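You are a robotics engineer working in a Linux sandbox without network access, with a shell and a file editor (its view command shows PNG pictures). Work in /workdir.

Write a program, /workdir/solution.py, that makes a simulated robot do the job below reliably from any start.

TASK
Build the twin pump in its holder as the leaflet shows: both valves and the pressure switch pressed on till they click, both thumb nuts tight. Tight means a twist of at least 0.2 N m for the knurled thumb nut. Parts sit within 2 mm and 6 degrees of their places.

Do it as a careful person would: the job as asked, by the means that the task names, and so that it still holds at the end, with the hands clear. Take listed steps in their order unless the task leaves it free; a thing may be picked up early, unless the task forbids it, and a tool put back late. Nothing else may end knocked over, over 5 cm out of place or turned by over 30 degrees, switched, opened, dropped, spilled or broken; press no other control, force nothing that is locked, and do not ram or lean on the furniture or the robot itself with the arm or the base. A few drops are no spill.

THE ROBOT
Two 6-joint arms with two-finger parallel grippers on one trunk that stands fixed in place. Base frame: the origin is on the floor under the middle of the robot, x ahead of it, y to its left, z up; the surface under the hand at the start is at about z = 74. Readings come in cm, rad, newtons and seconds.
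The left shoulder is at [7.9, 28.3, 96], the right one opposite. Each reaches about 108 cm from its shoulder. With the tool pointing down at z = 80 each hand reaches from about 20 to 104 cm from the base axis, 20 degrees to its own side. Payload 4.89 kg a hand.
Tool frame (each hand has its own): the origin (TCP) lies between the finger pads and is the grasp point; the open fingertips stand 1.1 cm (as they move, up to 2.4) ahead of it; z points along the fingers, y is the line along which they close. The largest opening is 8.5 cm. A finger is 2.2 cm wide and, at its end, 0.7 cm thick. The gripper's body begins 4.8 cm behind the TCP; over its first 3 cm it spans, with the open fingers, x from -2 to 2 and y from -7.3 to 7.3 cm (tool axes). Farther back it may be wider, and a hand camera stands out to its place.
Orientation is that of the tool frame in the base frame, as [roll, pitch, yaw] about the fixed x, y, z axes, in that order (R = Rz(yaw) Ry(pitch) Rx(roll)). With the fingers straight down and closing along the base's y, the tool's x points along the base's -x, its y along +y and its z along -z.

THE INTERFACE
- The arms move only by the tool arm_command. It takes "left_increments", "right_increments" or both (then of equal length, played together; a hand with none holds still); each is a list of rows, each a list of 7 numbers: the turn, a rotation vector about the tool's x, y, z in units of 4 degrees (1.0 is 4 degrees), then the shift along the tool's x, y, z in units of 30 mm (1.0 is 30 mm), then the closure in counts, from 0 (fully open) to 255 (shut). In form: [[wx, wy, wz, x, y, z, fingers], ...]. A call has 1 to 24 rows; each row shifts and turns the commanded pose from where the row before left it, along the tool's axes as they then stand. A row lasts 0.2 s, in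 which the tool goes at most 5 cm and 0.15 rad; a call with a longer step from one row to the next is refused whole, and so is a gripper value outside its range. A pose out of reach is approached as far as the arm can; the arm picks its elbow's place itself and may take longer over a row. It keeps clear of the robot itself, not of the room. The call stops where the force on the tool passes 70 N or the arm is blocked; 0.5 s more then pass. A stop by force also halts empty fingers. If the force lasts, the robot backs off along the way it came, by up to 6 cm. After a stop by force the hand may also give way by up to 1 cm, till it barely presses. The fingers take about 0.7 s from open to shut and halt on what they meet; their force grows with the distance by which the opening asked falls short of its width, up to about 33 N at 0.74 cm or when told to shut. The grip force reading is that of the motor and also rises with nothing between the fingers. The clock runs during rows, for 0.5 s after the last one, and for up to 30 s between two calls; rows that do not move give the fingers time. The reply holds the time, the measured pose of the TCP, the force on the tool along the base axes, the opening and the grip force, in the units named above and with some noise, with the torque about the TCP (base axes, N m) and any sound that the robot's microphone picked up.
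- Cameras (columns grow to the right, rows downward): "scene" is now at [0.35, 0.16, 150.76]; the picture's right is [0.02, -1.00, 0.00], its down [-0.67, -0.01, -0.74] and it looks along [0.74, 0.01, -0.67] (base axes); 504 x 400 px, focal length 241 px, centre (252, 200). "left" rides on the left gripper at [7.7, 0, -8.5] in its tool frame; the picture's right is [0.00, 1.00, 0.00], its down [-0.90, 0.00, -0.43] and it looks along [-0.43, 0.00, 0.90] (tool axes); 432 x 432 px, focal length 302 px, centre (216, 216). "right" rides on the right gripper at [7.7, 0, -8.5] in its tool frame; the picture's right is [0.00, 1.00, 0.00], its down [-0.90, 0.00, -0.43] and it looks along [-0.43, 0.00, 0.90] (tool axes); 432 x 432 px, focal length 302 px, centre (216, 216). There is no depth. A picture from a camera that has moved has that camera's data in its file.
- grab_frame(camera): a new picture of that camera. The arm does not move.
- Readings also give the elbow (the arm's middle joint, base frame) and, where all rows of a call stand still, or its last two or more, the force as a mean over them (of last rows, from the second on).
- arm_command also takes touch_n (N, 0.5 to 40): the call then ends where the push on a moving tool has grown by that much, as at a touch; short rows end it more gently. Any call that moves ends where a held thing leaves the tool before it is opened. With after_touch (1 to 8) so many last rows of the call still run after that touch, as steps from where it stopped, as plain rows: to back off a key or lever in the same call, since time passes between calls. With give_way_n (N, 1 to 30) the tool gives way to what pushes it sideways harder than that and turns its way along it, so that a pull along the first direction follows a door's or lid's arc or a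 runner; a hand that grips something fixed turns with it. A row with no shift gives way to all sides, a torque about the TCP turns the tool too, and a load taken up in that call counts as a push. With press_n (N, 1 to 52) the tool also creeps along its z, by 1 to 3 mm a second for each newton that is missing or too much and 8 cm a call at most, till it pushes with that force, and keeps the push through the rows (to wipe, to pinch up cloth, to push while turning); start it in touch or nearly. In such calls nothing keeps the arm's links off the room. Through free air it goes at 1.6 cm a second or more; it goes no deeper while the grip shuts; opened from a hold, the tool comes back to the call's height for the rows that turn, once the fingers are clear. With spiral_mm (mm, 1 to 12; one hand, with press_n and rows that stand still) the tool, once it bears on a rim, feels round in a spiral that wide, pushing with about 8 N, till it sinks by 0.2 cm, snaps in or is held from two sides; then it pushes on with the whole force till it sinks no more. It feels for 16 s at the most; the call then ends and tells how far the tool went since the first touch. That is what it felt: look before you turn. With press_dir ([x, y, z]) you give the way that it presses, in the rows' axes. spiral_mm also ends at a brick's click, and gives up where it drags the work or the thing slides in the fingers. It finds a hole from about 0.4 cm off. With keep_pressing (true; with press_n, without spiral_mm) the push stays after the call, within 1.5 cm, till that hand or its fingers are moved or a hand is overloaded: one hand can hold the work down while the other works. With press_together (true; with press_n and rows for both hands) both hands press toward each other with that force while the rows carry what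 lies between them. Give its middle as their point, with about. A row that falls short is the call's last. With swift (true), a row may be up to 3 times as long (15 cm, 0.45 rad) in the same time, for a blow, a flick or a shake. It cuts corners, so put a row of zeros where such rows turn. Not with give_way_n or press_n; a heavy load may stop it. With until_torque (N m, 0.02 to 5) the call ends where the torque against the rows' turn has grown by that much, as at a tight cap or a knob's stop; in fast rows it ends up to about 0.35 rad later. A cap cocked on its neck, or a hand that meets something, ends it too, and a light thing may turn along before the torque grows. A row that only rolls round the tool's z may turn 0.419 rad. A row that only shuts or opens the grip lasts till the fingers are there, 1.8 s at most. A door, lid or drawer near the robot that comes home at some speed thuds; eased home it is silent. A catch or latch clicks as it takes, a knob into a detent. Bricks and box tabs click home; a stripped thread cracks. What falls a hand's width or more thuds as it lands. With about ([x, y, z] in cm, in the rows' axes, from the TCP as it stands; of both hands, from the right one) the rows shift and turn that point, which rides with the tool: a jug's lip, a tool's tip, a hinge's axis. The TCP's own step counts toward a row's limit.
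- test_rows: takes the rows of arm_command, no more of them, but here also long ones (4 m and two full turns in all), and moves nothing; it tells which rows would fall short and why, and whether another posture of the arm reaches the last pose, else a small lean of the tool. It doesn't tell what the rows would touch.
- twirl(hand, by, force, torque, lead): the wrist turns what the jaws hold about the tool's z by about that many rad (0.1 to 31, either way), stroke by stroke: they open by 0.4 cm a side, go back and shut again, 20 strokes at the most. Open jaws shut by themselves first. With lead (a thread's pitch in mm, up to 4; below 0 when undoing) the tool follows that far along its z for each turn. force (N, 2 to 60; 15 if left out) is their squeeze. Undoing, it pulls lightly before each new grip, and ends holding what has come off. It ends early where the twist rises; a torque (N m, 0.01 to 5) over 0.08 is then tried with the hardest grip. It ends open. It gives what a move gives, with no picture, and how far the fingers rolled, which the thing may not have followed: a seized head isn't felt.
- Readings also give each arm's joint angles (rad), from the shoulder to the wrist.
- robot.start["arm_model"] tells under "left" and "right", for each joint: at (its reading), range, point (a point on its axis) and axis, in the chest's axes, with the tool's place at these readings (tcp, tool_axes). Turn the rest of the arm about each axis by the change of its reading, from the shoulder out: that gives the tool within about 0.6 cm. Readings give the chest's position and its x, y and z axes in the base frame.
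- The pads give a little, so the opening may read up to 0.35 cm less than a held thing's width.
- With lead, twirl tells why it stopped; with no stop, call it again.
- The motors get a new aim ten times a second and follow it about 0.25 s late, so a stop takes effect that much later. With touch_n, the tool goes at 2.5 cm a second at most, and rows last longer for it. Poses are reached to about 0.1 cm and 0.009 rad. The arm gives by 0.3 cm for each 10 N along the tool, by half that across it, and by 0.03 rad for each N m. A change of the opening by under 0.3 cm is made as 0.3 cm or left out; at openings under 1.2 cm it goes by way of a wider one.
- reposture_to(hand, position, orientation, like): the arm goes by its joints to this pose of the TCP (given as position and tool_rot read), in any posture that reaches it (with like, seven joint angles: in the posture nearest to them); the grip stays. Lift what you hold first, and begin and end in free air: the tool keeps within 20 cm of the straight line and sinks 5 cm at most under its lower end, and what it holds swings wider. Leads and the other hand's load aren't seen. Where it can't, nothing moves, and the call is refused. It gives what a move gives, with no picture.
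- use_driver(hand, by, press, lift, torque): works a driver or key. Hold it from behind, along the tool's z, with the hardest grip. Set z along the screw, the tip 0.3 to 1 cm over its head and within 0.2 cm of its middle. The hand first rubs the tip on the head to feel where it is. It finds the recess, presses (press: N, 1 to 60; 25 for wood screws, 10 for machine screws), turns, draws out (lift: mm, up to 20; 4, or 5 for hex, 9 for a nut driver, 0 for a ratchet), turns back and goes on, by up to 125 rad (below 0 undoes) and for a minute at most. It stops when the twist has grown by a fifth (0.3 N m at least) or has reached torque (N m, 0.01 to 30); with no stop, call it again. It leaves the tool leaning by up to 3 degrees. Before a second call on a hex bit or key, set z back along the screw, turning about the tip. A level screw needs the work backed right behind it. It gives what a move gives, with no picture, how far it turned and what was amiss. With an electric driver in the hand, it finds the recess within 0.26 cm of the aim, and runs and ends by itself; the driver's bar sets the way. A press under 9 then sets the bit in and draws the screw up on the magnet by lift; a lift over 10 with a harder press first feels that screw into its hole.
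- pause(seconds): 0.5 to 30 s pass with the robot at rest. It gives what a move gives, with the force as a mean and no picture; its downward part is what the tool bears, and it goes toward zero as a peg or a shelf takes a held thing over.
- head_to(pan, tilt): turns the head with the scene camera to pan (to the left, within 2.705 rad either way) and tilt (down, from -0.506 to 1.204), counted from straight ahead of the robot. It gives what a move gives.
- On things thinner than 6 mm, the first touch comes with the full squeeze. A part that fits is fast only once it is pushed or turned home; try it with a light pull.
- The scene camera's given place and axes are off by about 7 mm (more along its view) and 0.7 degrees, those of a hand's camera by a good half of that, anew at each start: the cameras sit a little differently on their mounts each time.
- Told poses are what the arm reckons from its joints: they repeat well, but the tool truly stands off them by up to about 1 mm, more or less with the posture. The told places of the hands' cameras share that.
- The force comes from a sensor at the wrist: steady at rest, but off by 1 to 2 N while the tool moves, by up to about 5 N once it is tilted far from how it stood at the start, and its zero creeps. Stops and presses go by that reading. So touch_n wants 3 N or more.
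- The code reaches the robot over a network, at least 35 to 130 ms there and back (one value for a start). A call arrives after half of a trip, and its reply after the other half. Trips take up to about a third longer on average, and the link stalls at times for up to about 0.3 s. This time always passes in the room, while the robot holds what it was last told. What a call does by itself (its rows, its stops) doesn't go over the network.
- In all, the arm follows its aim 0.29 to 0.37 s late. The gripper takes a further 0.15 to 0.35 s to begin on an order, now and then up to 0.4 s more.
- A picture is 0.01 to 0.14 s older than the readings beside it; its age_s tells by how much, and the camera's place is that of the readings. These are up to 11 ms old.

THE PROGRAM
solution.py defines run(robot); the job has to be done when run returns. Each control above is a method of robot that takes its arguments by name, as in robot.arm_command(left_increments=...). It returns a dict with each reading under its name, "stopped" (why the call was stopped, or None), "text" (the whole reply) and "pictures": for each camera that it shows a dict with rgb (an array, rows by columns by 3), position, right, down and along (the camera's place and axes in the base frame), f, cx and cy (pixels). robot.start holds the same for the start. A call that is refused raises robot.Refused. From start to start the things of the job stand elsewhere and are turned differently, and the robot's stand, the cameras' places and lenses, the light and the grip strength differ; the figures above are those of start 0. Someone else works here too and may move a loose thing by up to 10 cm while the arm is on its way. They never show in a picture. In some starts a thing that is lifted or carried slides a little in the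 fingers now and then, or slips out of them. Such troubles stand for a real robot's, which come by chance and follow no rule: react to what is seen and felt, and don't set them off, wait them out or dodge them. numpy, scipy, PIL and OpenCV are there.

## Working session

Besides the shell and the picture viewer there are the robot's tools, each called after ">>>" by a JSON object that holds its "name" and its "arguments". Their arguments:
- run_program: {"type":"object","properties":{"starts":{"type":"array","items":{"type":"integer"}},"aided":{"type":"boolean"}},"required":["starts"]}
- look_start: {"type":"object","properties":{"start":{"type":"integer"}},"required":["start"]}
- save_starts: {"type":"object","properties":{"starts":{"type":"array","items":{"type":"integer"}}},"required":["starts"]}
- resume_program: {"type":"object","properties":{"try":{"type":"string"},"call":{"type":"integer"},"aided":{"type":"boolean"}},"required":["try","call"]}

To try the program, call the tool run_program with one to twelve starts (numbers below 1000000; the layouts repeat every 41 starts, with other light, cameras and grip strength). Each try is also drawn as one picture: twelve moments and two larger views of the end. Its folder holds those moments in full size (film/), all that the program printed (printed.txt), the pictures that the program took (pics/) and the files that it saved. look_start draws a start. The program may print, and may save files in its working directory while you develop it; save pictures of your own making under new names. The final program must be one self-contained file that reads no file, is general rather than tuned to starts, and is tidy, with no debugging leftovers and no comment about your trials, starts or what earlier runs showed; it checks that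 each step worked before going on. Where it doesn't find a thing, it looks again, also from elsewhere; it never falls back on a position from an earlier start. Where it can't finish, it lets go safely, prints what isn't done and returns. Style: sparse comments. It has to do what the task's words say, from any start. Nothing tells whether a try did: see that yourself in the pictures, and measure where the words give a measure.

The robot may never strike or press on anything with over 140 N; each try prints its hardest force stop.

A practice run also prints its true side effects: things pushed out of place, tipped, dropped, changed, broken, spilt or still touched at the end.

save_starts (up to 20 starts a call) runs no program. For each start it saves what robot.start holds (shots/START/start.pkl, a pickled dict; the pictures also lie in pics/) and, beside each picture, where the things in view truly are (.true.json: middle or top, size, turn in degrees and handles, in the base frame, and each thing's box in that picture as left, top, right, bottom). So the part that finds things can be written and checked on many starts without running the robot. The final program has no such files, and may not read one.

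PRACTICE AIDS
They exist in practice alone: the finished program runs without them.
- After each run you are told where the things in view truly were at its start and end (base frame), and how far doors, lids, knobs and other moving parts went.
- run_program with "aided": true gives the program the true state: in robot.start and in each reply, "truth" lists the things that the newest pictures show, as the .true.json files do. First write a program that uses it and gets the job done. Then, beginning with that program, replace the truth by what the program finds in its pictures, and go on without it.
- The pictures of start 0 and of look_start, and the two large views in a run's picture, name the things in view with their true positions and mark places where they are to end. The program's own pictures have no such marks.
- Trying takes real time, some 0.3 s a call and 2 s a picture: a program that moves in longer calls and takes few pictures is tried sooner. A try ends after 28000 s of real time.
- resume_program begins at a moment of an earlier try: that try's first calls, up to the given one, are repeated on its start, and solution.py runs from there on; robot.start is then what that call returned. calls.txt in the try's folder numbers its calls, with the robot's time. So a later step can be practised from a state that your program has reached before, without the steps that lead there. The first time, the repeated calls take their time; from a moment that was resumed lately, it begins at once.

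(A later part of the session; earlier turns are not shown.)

View /workdir/pics/t.png

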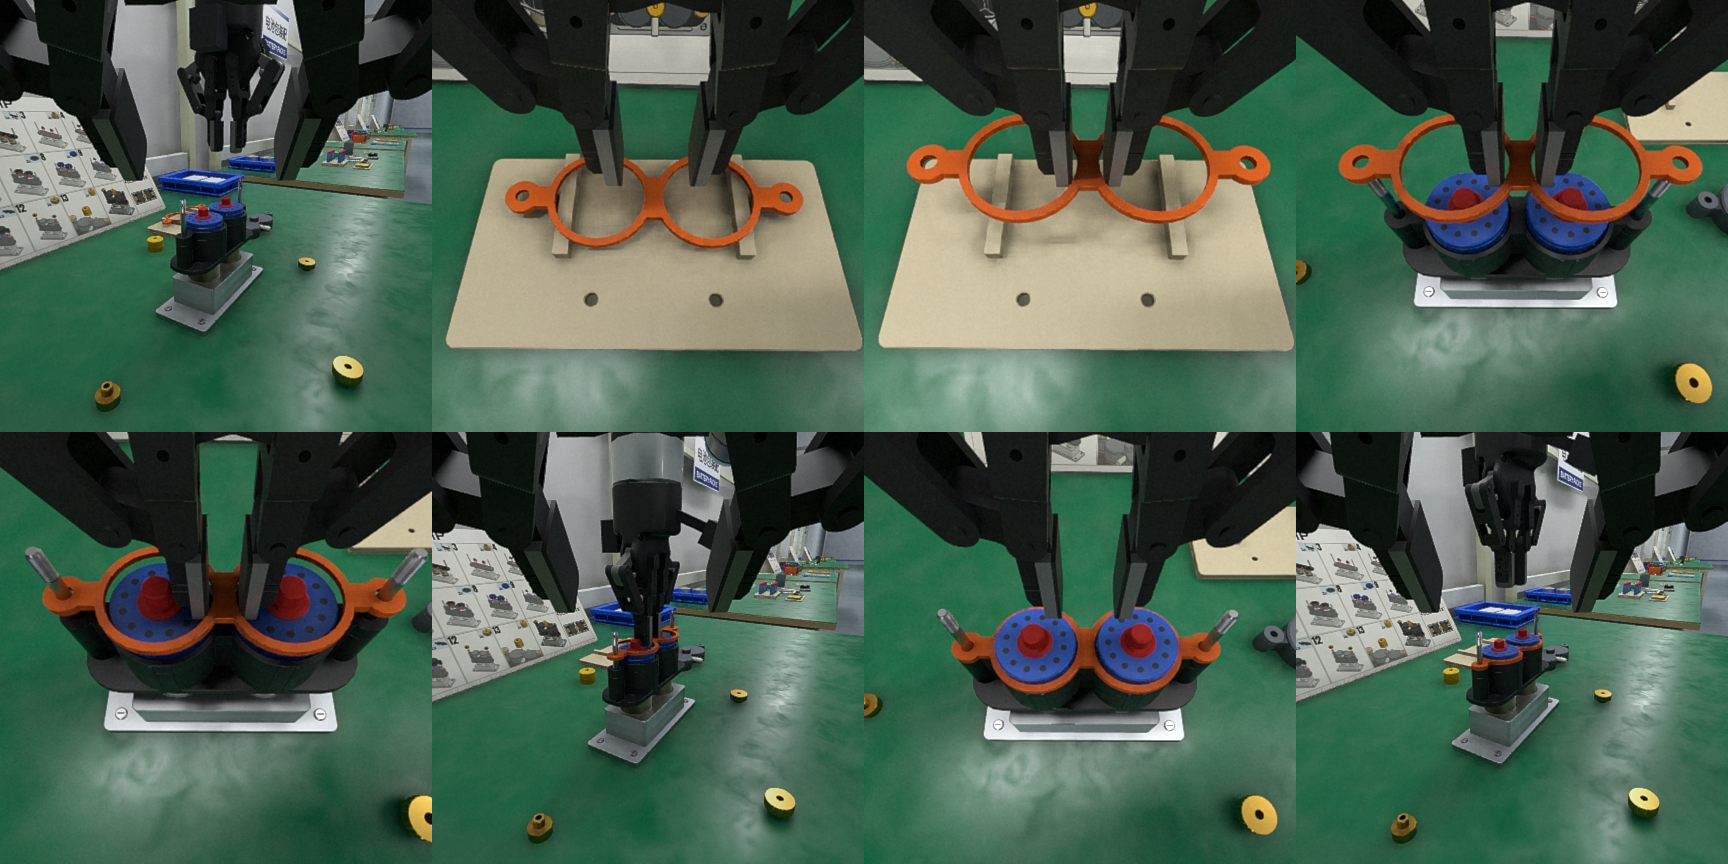

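```bash
cd /workdir && ls && ls dev
```

```text
dev
pics
runs
shots
solution.py
start0
tab.py
base0.py
base1.py
cal_l0.npy
cal_r0.npy
f1.py
f2.py
fit.py
lg
proto.py
util.py
```

```bash
cd /workdir && cat dev/base1.py dev/proto.py && tail -80 solution.py && cat dev/lg
```

```text
import numpy as np, cv2, pickle, time
from scipy.spatial.transform import Rotation as Rot
np.set_printoptions(precision=2,suppress=True,linewidth=150)
rad=np.radians
def Rz(a):
    c,s=np.cos(a),np.sin(a); return np.array([[c,-s,0],[s,c,0],[0,0,1.]])
def Ry(a):
    c,s=np.cos(a),np.sin(a); return np.array([[c,0,s],[0,1,0],[-s,0,c]])
def wrap(a): return (a+np.pi)%(2*np.pi)-np.pi
DOWN=np.diag([-1.,1,-1])
CAM=np.array([7.7,0,-8.5]); CAMT=np.arctan2(0.431,0.9023)
def tool(yaw,tilt=0.): return Rz(yaw)@Ry(-tilt)@DOWN
def tip(w): return float(np.interp(w,[0,.88,1.84,3.12,4.52,5.84,7.24,8.52],[2.39,2.43,2.43,2.34,2.17,1.92,1.57,1.08]))
def split(R):
    q=Rot.from_matrix(R@DOWN).as_quat(); yaw=2*np.arctan2(q[2],q[3])
    return yaw,Rot.from_matrix(Rz(-yaw)@R@DOWN).as_rotvec()
N=[0]
class Arm:
    def __init__(s,robot,h):
        s.r=robot;s.h=h;s.side=1 if h=='left' else -1
        s.read(robot.start);s.sync()
        s.g=255 if robot.start[h+'_gripper_force']>5 else int(round(255*(1-s.w/8.5)))
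        s.g=max(s.g,0)
    def read(s,rep):
        h=s.h;s.rep=rep
        s.p=np.array(rep[h+'_position']);s.R=Rot.from_euler('xyz',rep[h+'_tool_rot']).as_matrix()
        s.w=rep[h+'_grip_width'];s.F=np.array(rep.get(h+'_mean force',rep[h+'_wrist_force']))
    def sync(s): s.ap,s.aR=s.p.copy(),s.R.copy()
    def st(s,tag):
        y,l=split(s.R)
        extra={k:str(v)[:150].replace('the force on the tool changed by as much as was asked; the commanded pose now lies on the row\'s line, as far along as the','TOUCH') for k,v in s.rep.items() if not k.startswith(('stopped in','left','right','chest','head','clock','text','truth','pictures','arm_model')) and v}
        print(f"{tag} t{s.rep['clock']} p{s.p} yaw{np.degrees(wrap(y)):.1f} lean{np.degrees(l[:2])} F{s.F} T{s.rep[s.h+'_torque']} w{s.w} gf{s.rep[s.h+'_gripper_force']}",extra or '')
    def txt(s): print('   TXT',[l for l in s.rep['text'].split('\n') if not l.startswith(('left_','right_','chest','head ','clock','left joints','right joints'))])
    def heading(s,p,R):
        W=p-24.2*R[:,2]-[6,42*s.side,96]
        return np.arctan2(W[1],W[0])+s.side*np.arcsin(13.4/np.hypot(*W[:2]))
    def send(s,rows,**kw):
        s.read(s.r.arm_command(**{s.h+'_increments':[[float(x) for x in r] for r in rows]},**kw))
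        if s.rep['stopped'] or 'press_n' in kw or 'give_way_n' in kw: s.sync()
        return s.rep['stopped']
    def rows(s,p,R,step):
        p0,R0=s.ap,s.aR
        (y0,l0),(y1,l1)=split(R0),split(R)
        h0,h1=s.heading(p0,R0),s.heading(p,R)
        y0=h0+wrap(y0-h0);y1=h1+wrap(y1-h1)
        n=int(np.ceil(max(1e-3,np.linalg.norm(p-p0)/step,np.hypot(y1-y0,np.linalg.norm(l1-l0))/.14)))
        out=[]
        for i in range(1,n+1):
            t=i/n;pn=p0+t*(p-p0);Rn=Rz(y0+t*(y1-y0))@Rot.from_rotvec(l0+t*(l1-l0)).as_matrix()@DOWN
            out.append([*(np.degrees(Rot.from_matrix(s.aR.T@Rn).as_rotvec())/4),*(s.aR.T@(pn-s.ap)/3),s.g])
            s.ap,s.aR=pn,Rn
        return out
    def go(s,p,R=None,step=4.5,settle=1,**kw):
        p=np.array(p,float);R=s.aR if R is None else R
        rows=s.rows(p,R,step)+[[0]*6+[s.g]]*settle
        for i in range(0,len(rows),24):
            if s.send(rows[i:i+24],**kw):
                if 'touch_n' not in kw: s.st('STOP')
                return True
        if np.linalg.norm(s.p-p)>.25 and not kw: s.st(f'OFF {p}'); s.sync()
    def grip(s,w):
        s.g=int(np.clip(round(255*(1-w/8.5)),0,255));s.send([[0]*6+[s.g]])
    def grab(s,tag=''):
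        rep=s.r.grab_frame(camera=s.h);pic=rep['pictures'][s.h];s.truth=rep.get('truth')
        pickle.dump(dict(pic=pic,tag=tag,cam=s.h,truth=s.truth,p=s.p,R=s.R,w=s.w),open(f'g{N[0]:03d}_{tag}.pkl','wb'));N[0]+=1
        return pic
    def look(s,target,dist,pitch,yaw=0.,tag=''):
        R=tool(rad(yaw),rad(pitch)-CAMT)
        c=np.array(target,float)-dist*(R@np.array([-np.sin(CAMT),0,np.cos(CAMT)]))
        s.go(c-R@CAM,R,settle=2)
        return s.grab(tag)
    def tr(s,name):
        for t in s.truth or []:
            if name in t['name']: print('   truth',t['name'],t['centre'],t['yaw'],t['tilt'],t['foot_top_z'])
LOG=open('log.txt','w')
import builtins
def print(*a): builtins.print(*a,file=LOG,flush=True)
def near(a,name,p):
    c=[t for t in a.truth if name in t['name']]
    if not c: return None
    t=min(c,key=lambda t:np.linalg.norm(np.array(t['centre'][:2])-p[:2]))
    return t if np.linalg.norm(np.array(t['centre'][:2])-p[:2])<11 else None
def rel(a,name,tag):
    a.grab(name.split()[-1]+'_'+tag);t=near(a,name,a.p)
    print('  ',tag,t and (t['centre'],t['foot_top_z'],t['yaw'],t['tilt'],a.R.T@(t['centre']-a.p)),'w',a.w,'gf',a.rep[a.h+'_gripper_force'])
    return t
def pick(a,name,xy,foot,h,w,yaw,tilt=0,extra=1.6,sq=1):
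    R=tool(rad(yaw),rad(tilt));z=R[:,2]
    p=np.array([*xy,foot+h+1.1*np.sin(rad(tilt))])-tip(w)*z
    a.g=int(max(0,255*(1-(w+extra)/8.5)))
    print('==',name)
    a.go([*a.ap[:2],max(a.ap[2],94)],settle=0)
    a.go([*(p-3*z)[:2]-[1,0],90 if 'motor' not in name else 94],R);a.go(p-3*z,R);a.grab(name.split()[-1]+'_pre');t=near(a,name,p)
    if t and .5<np.linalg.norm(np.array(t['centre'][:2])-xy) and name in('wobble',): p[:2]+=np.array(t['centre'][:2])-xy;a.go(p-3*z,R)
    a.go(p,R,step=1)
    a.grip(w-sq)
    a.go(p-3*z,step=1);rel(a,name,'lifted')
def put(a,name,xy,foot,h,w,yaw,up,press=0,obs=None,let=True):
    R=tool(rad(yaw));p=np.array([*xy,foot+h+tip(w)])
    zc=max(90+h+tip(w),p[2]+up) if 'motor' not in name else p[2]+up+2
    a.go([*a.ap[:2],min(zc,86)],settle=0);a.go([*(a.ap[:2]*.8+p[:2]*.2),zc]);a.go([*p[:2],zc],R);a.go(p+[0,0,up],R,settle=2);t=rel(a,name,'over')
    if t and t['centre'][2]>79:
        e=np.array(xy)-t['centre'][:2];e[abs(e)<.06]=0;p[:2]+=e;a.go(p+[0,0,up],R)
    for i in range(3):
        z0=a.p[2];a.go(p-[0,0,.6],R,step=.4,touch_n=4+2*i);a.st(f'   lowered dz={a.p[2]-p[2]:.2f}')
        if z0-a.p[2]<.12: break
    rel(a,name,'low')
    if press:
        a.send([[0]*6+[a.g]]*6,press_n=press);a.st(f'   pressed dz={a.p[2]-p[2]:.2f}');a.txt();a.send([[0]*6+[a.g]]);a.st('   zero')
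    if obs: obs.grab('obs')
    if not let: return
    a.grip(w+.8);a.go(a.ap+[0,0,4],step=1.5);rel(a,name,'done')
    a.go([*a.ap[:2],95],settle=0)
def down(a,xy,w):
    p=a.ap+3*a.aR[:,2];p[:2]=xy-tip(w)*a.aR[:2,2]
    a.go(p+[0,0,4]);a.go(p-[0,0,.3],step=.4,touch_n=3);a.st('   set down');a.grip(w+1.4);a.go(a.ap-4*a.aR[:,2],step=1.5)
HX,HY=69.5,-.03
        for t in s.truth or []:
            if name in t['name']: print('   truth',t['name'],t['centre'],t['yaw'],t['tilt'],t['foot_top_z'])
LOG=open('log.txt','w')
import builtins
def print(*a): builtins.print(*a,file=LOG,flush=True)
def near(a,name,p):
    c=[t for t in a.truth if name in t['name']]
    if not c: return None
    t=min(c,key=lambda t:np.linalg.norm(np.array(t['centre'][:2])-p[:2]))
    return t if np.linalg.norm(np.array(t['centre'][:2])-p[:2])<11 else None
def rel(a,name,tag):
    a.grab(name.split()[-1]+'_'+tag);t=near(a,name,a.p)
    print('  ',tag,t and (t['centre'],t['foot_top_z'],t['yaw'],t['tilt'],a.R.T@(t['centre']-a.p)),'w',a.w,'gf',a.rep[a.h+'_gripper_force'])
    return t
def pick(a,name,xy,foot,h,w,yaw,tilt=0,extra=1.6,sq=1):
    R=tool(rad(yaw),rad(tilt));z=R[:,2]
    p=np.array([*xy,foot+h+1.1*np.sin(rad(tilt))])-tip(w)*z
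    a.g=int(max(0,255*(1-(w+extra)/8.5)))
    print('==',name)
    a.go([*a.ap[:2],max(a.ap[2],94)],settle=0)
    a.go([*(p-3*z)[:2]-[1,0],90 if 'motor' not in name else 94],R);a.go(p-3*z,R);a.grab(name.split()[-1]+'_pre');t=near(a,name,p)
    if t and .5<np.linalg.norm(np.array(t['centre'][:2])-xy) and name in('wobble',): p[:2]+=np.array(t['centre'][:2])-xy;a.go(p-3*z,R)
    a.go(p,R,step=1)
    a.grip(w-sq)
    a.go(p-3*z,step=1);rel(a,name,'lifted')
def put(a,name,xy,foot,h,w,yaw,up,press=0,obs=None,let=True):
    R=tool(rad(yaw));p=np.array([*xy,foot+h+tip(w)])
    zc=max(90+h+tip(w),p[2]+up) if 'motor' not in name else p[2]+up+2
    a.go([*a.ap[:2],min(zc,86)],settle=0);a.go([*(a.ap[:2]*.8+p[:2]*.2),zc]);a.go([*p[:2],zc],R);a.go(p+[0,0,up],R,settle=2);t=rel(a,name,'over')
    if t and t['centre'][2]>79:
        e=np.array(xy)-t['centre'][:2];e[abs(e)<.06]=0;p[:2]+=e;a.go(p+[0,0,up],R)
    for i in range(3):
        z0=a.p[2];a.go(p-[0,0,.6],R,step=.4,touch_n=4+2*i);a.st(f'   lowered dz={a.p[2]-p[2]:.2f}')
        if z0-a.p[2]<.12: break
    rel(a,name,'low')
    if press:
        a.send([[0]*6+[a.g]]*6,press_n=press);a.st(f'   pressed dz={a.p[2]-p[2]:.2f}');a.txt();a.send([[0]*6+[a.g]]);a.st('   zero')
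    if obs: obs.grab('obs')
    if not let: return
    a.grip(w+.8);a.go(a.ap+[0,0,4],step=1.5);rel(a,name,'done')
    a.go([*a.ap[:2],95],settle=0)
def down(a,xy,w):
    p=a.ap+3*a.aR[:,2];p[:2]=xy-tip(w)*a.aR[:2,2]
    a.go(p+[0,0,4]);a.go(p-[0,0,.3],step=.4,touch_n=3);a.st('   set down');a.grip(w+1.4);a.go(a.ap-4*a.aR[:,2],step=1.5)
HX,HY=69.5,-.03
def run(robot):
    L,R=Arm(robot,'left'),Arm(robot,'right')
    R.go([45,-45,100],tool(0))
    pick(L,'motor',[93.17,33.88],74,5.3,5.2,6.5)
    put(L,'motor',[HX,HY],74.8,5.3,5.2,-90.2,4.2)
    for xy,s in (([73.5,25.4],1),([68,18.5],-1)):
        pick(L,'drive hub',xy,74,.2,2,-45)
        put(L,'drive hub',[HX,HY+2.8*s],81.2,.2,2,-90,2)
    for xy,s in (([74.3,10.2],1),([68.8,28],-1)):
        pick(L,'bearing',xy,74,.15,2.6,-90)
        put(L,'bearing',[HX,HY+2.8*s],82.1,.15,2.6,-90,1.4)
    for xy,s in (([59.3,20.2],1),([52.3,23.3],-1)):
        pick(L,'wobble',xy,74,.3,3.6,-20)
        put(L,'wobble',[HX,HY+2.8*s],82.2,.3,3.6,-90,1.4)
    L.go([45,45,100],tool(0))
    pick(R,'housing',[58.82,-25.37],74,1.8,4.2,114.3,extra=2.4)
    put(R,'housing',[HX,HY],81.12,1.8,4.2,90.1,8)
    R.go([45,-45,100],tool(0))
    for xy,s in (([74.2,39.3],1),([90.4,21.5],-1)):
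        pick(L,'diaphragm',xy,74,.55,1.4,-20)
        put(L,'diaphragm',[HX,HY+2.8*s],83.8,.55,1.4,-90,1.4)
    for xy,s in (([90.1,7.4],1),([52.9,-.9],-1)):
        pick(L,'valve plate',xy,74,.65,4.6,0 if s>0 else -90)
        put(L,'valve plate',[HX,HY+2.8*s],84.2,.65,4.6,-90,1.4)
    L.go([45,45,100],tool(0))
    pick(R,'umbrella',[91.08,-9.13],74,.8,1.2,0)
    put(R,'umbrella',[HX,HY+2.8],85.2,.8,1.2,90,1.2,press=30)
    pick(R,'umbrella',[95.5,-9.4],74,.7,1.2,20,tilt=12)
    down(R,np.array([81,-12]),1.2)
    pick(R,'umbrella',[81,-12],74,.8,1.2,0)
    put(R,'umbrella',[HX,HY-2.8],85.2,.8,1.2,90,1.2,press=30)
    L.look([69.5,0,85],38,72,-60,'obs')
    pick(R,'gasket',[90.44,-21.96],75.7,-.15,1.45,0.5,extra=1.4)
    put(R,'gasket',[HX,HY],85.75,-.15,1.45,0.1,3.5,obs=L)
    L.grab('obs')
#!/bin/bash
cat /workdir/runs/$1*/log.txt | sed "s/{'stopped': .stopped in row\( [0-9]*\) ([a-z]* hand): the force on the tool changed[^\"]*\"/{TOUCH\1/; s/lean\[[^]]*\]//; s/array//" | cut -c1-${2:-500}
```

```bash
cd /workdir && cat dev/util.py dev/fit.py dev/f1.py
```

```text
import numpy as np, cv2, pickle, glob, json
def load(run):
    return [pickle.load(open(f,'rb')) for f in sorted(glob.glob(f'/workdir/runs/{run}*/g*.pkl'))]
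def proj(pic,P):
    d=np.asarray(P,float)-pic['position']
    z=d@pic['along']
    return np.stack([pic['cx']+pic['f']*(d@pic['right'])/z,pic['cy']+pic['f']*(d@pic['down'])/z],-1)
def rect(pic,o,u,v,w,h,res):
    a,b=np.meshgrid(np.arange(w*res)/res,np.arange(h*res)/res)
    P=np.array(o)+a[...,None]*np.array(u)+b[...,None]*np.array(v)
    m=proj(pic,P).astype(np.float32)-.5
    return cv2.remap(pic['rgb'],m[...,0],m[...,1],cv2.INTER_CUBIC)
def save(name,img):
    cv2.imwrite('/workdir/pics/'+name+'.png',img[...,::-1] if img.ndim==3 else img)
def tile(imgs,cols):
    h=max(i.shape[0] for i in imgs);w=max(i.shape[1] for i in imgs)
    rows=(len(imgs)+cols-1)//cols
    out=np.zeros((rows*h,cols*w,3),np.uint8)
    for k,i in enumerate(imgs):
        if i.ndim==2: i=np.dstack([i]*3)
        out[k//cols*h:k//cols*h+i.shape[0],k%cols*w:k%cols*w+i.shape[1]]=i
    return out
from util import *
from scipy.spatial.transform import Rotation as Rot
from scipy.optimize import least_squares
from scipy.ndimage import gaussian_filter1d
def Rz(a):
    c,s=np.cos(a),np.sin(a); return np.array([[c,-s,0],[s,c,0],[0,0,1.]])
def cal(pic,c):
    R=np.stack([pic['right'],pic['down'],pic['along']],1)
    R2=R@Rot.from_rotvec(c[3:6]).as_matrix()
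    return dict(pic,position=pic['position']+R@c[:3],right=R2[:,0],down=R2[:,1],along=R2[:,2])
def circ(x,y,z,r,n=48,a0=0,a1=2*np.pi):
    a=a0+(np.arange(n)+.5)/n*(a1-a0)
    return np.stack([x+r*np.cos(a),y+r*np.sin(a),z+0*a,-np.sin(a),np.cos(a),0*a],1)
def seg(p,q,n=20):
    p,q=np.array(p,float),np.array(q,float);t=((np.arange(n)+.5)/n)[:,None]
    return np.hstack([p+t*(q-p),np.tile((q-p)/np.linalg.norm(q-p),(n,1))])
def box(a,b,z,c):
    return np.vstack([seg([-a+c,s*b,z],[a-c,s*b,z],30) for s in(1,-1)]+[seg([s*a,-b+c,z],[s*a,b-c,z],15) for s in(1,-1)])
def place(M,p,yaw):
    R=Rz(yaw);return np.hstack([M[:,:3]@R.T+p,M[:,3:]@R.T])
def search(pic,M,k):
    u=proj(pic,M[:,:3]);t=proj(pic,M[:,:3]+.01*M[:,3:])-u;t/=np.linalg.norm(t,axis=1)[:,None]
    n=np.stack([t[:,1],-t[:,0]],1);s=np.arange(-k-2,k+2.01,.25)
    im=pic['rgb'].astype(np.float32);pr=0
    for o in(-1,0,1):
        m=(u[:,None]+s[None,:,None]*n[:,None]+o*t[:,None]-.5).astype(np.float32)
        pr=pr+cv2.remap(im,m[...,0],m[...,1],cv2.INTER_CUBIC,borderMode=cv2.BORDER_REPLICATE)/3
    g=np.linalg.norm(gaussian_filter1d(pr,2,axis=1,order=1),axis=2)*4
    pk=(g>=np.roll(g,1,1))&(g>np.roll(g,-1,1))&(abs(s)<=k)
    sc=g*pk*np.exp(-.5*(s/k)**2);i=sc.argmax(1).clip(1,len(s)-2);r=np.arange(len(u))
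    a,b,c=g[r,i-1],g[r,i],g[r,i+1]
    d=s[i]+.25*np.clip(.5*(a-c)/(a-2*b+c-1e-9),-1,1)
    ok=(sc[r,i]>4)&(u>3).all(1)&(u<429).all(1)
    return u+d[:,None]*n,n,ok
def fit(model,x0,ks=(8,5,3,2,1.5,1.5),prior=None):
    x=np.array(x0,float)
    for k in ks:
        S=[search(p,M,k) for p,M in model(x)]
        def res(x):
            r=[(((proj(p,M[:,:3])-f)*n).sum(1))[ok] for (p,M),(f,n,ok) in zip(model(x),S)]
            if prior: r.append(prior(x))
            return np.concatenate(r)
        o=least_squares(res,x,loss='cauchy',f_scale=max(.3,k/5),x_scale='jac');x=o.x
    return x,np.median(abs(o.fun))
def draw(p,M,z=2,crop=None):
    im=cv2.resize(p['rgb'],None,fx=z,fy=z,interpolation=cv2.INTER_CUBIC)
    im=(255*(im/255.)**.7).astype(np.uint8)
    U=proj(p,M[:,:3])*z
    for u in U.astype(int):
        if 0<=u[0]<im.shape[1]-1 and 0<=u[1]<im.shape[0]-1: im[u[1]:u[1]+2,u[0]:u[0]+2]=(255,0,255)
    if crop:
        c=((U.min(0)+U.max(0))/2).astype(int);x0=np.clip(c[0]-crop//2,0,im.shape[1]-crop);y0=np.clip(c[1]-crop//2,0,im.shape[0]-crop);im=im[y0:y0+crop,x0:x0+crop]
    return im
from fit import *
np.set_printoptions(precision=3,suppress=True,linewidth=150)
L=[d['pic'] for d in load('007')+load('006') if d['tag']=='holder']
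def hidden(P,c,a,b,z):
    t=np.linspace(.002,.4,150)[None,:,None];Q=P[:,None]+t*(c-P[:,None])
    return ((abs(Q[...,0])<a+.2)&(abs(Q[...,1])<b+.2)&(Q[...,2]<z+.1)).any(1)
x0=[0]*6+[69.7,-.2,np.pi/2, 8.3,3.55,.8, 5.35,2.85,4.8, 2.7,2.05]
def mk(x):
    vis=[~hidden(box(*x[9:12],.6)[:,:3],Rz(-x[8])@(p['position']-[x[6],x[7],74]),*x[12:15]) for p in L]
    def model(x):
        B=box(*x[9:12],.6);T=np.vstack([box(*x[12:15],.6),circ(x[15],0,x[14],x[16]),circ(-x[15],0,x[14],x[16])])
        return [(cal(p,x),place(np.vstack([B[v],T]),[x[6],x[7],74],x[8])) for p,v in zip(L,vis)]
    return model
x,r=fit(mk(x0),x0,ks=(10,10,6,4));model=mk(x);x,r=fit(model,x,ks=(4,3,2,1.5,1.5))
print(x,r,np.degrees(x[3:6]),np.degrees(x[8]))
np.save('cal_r0.npy',x[:6])
for i in range(len(L)):
    def m1(y):
        z=x.copy();z[6:9]+=y[:3];p,M=model(z)[i];M[:,2]+=y[3];return [(p,M)]
    y,r=fit(m1,[0]*4,ks=(3,1.5));print(i,y,round(r,2))
save('t',tile([draw(p,M,2,600) for p,M in model(x)[5:11]],3))
```

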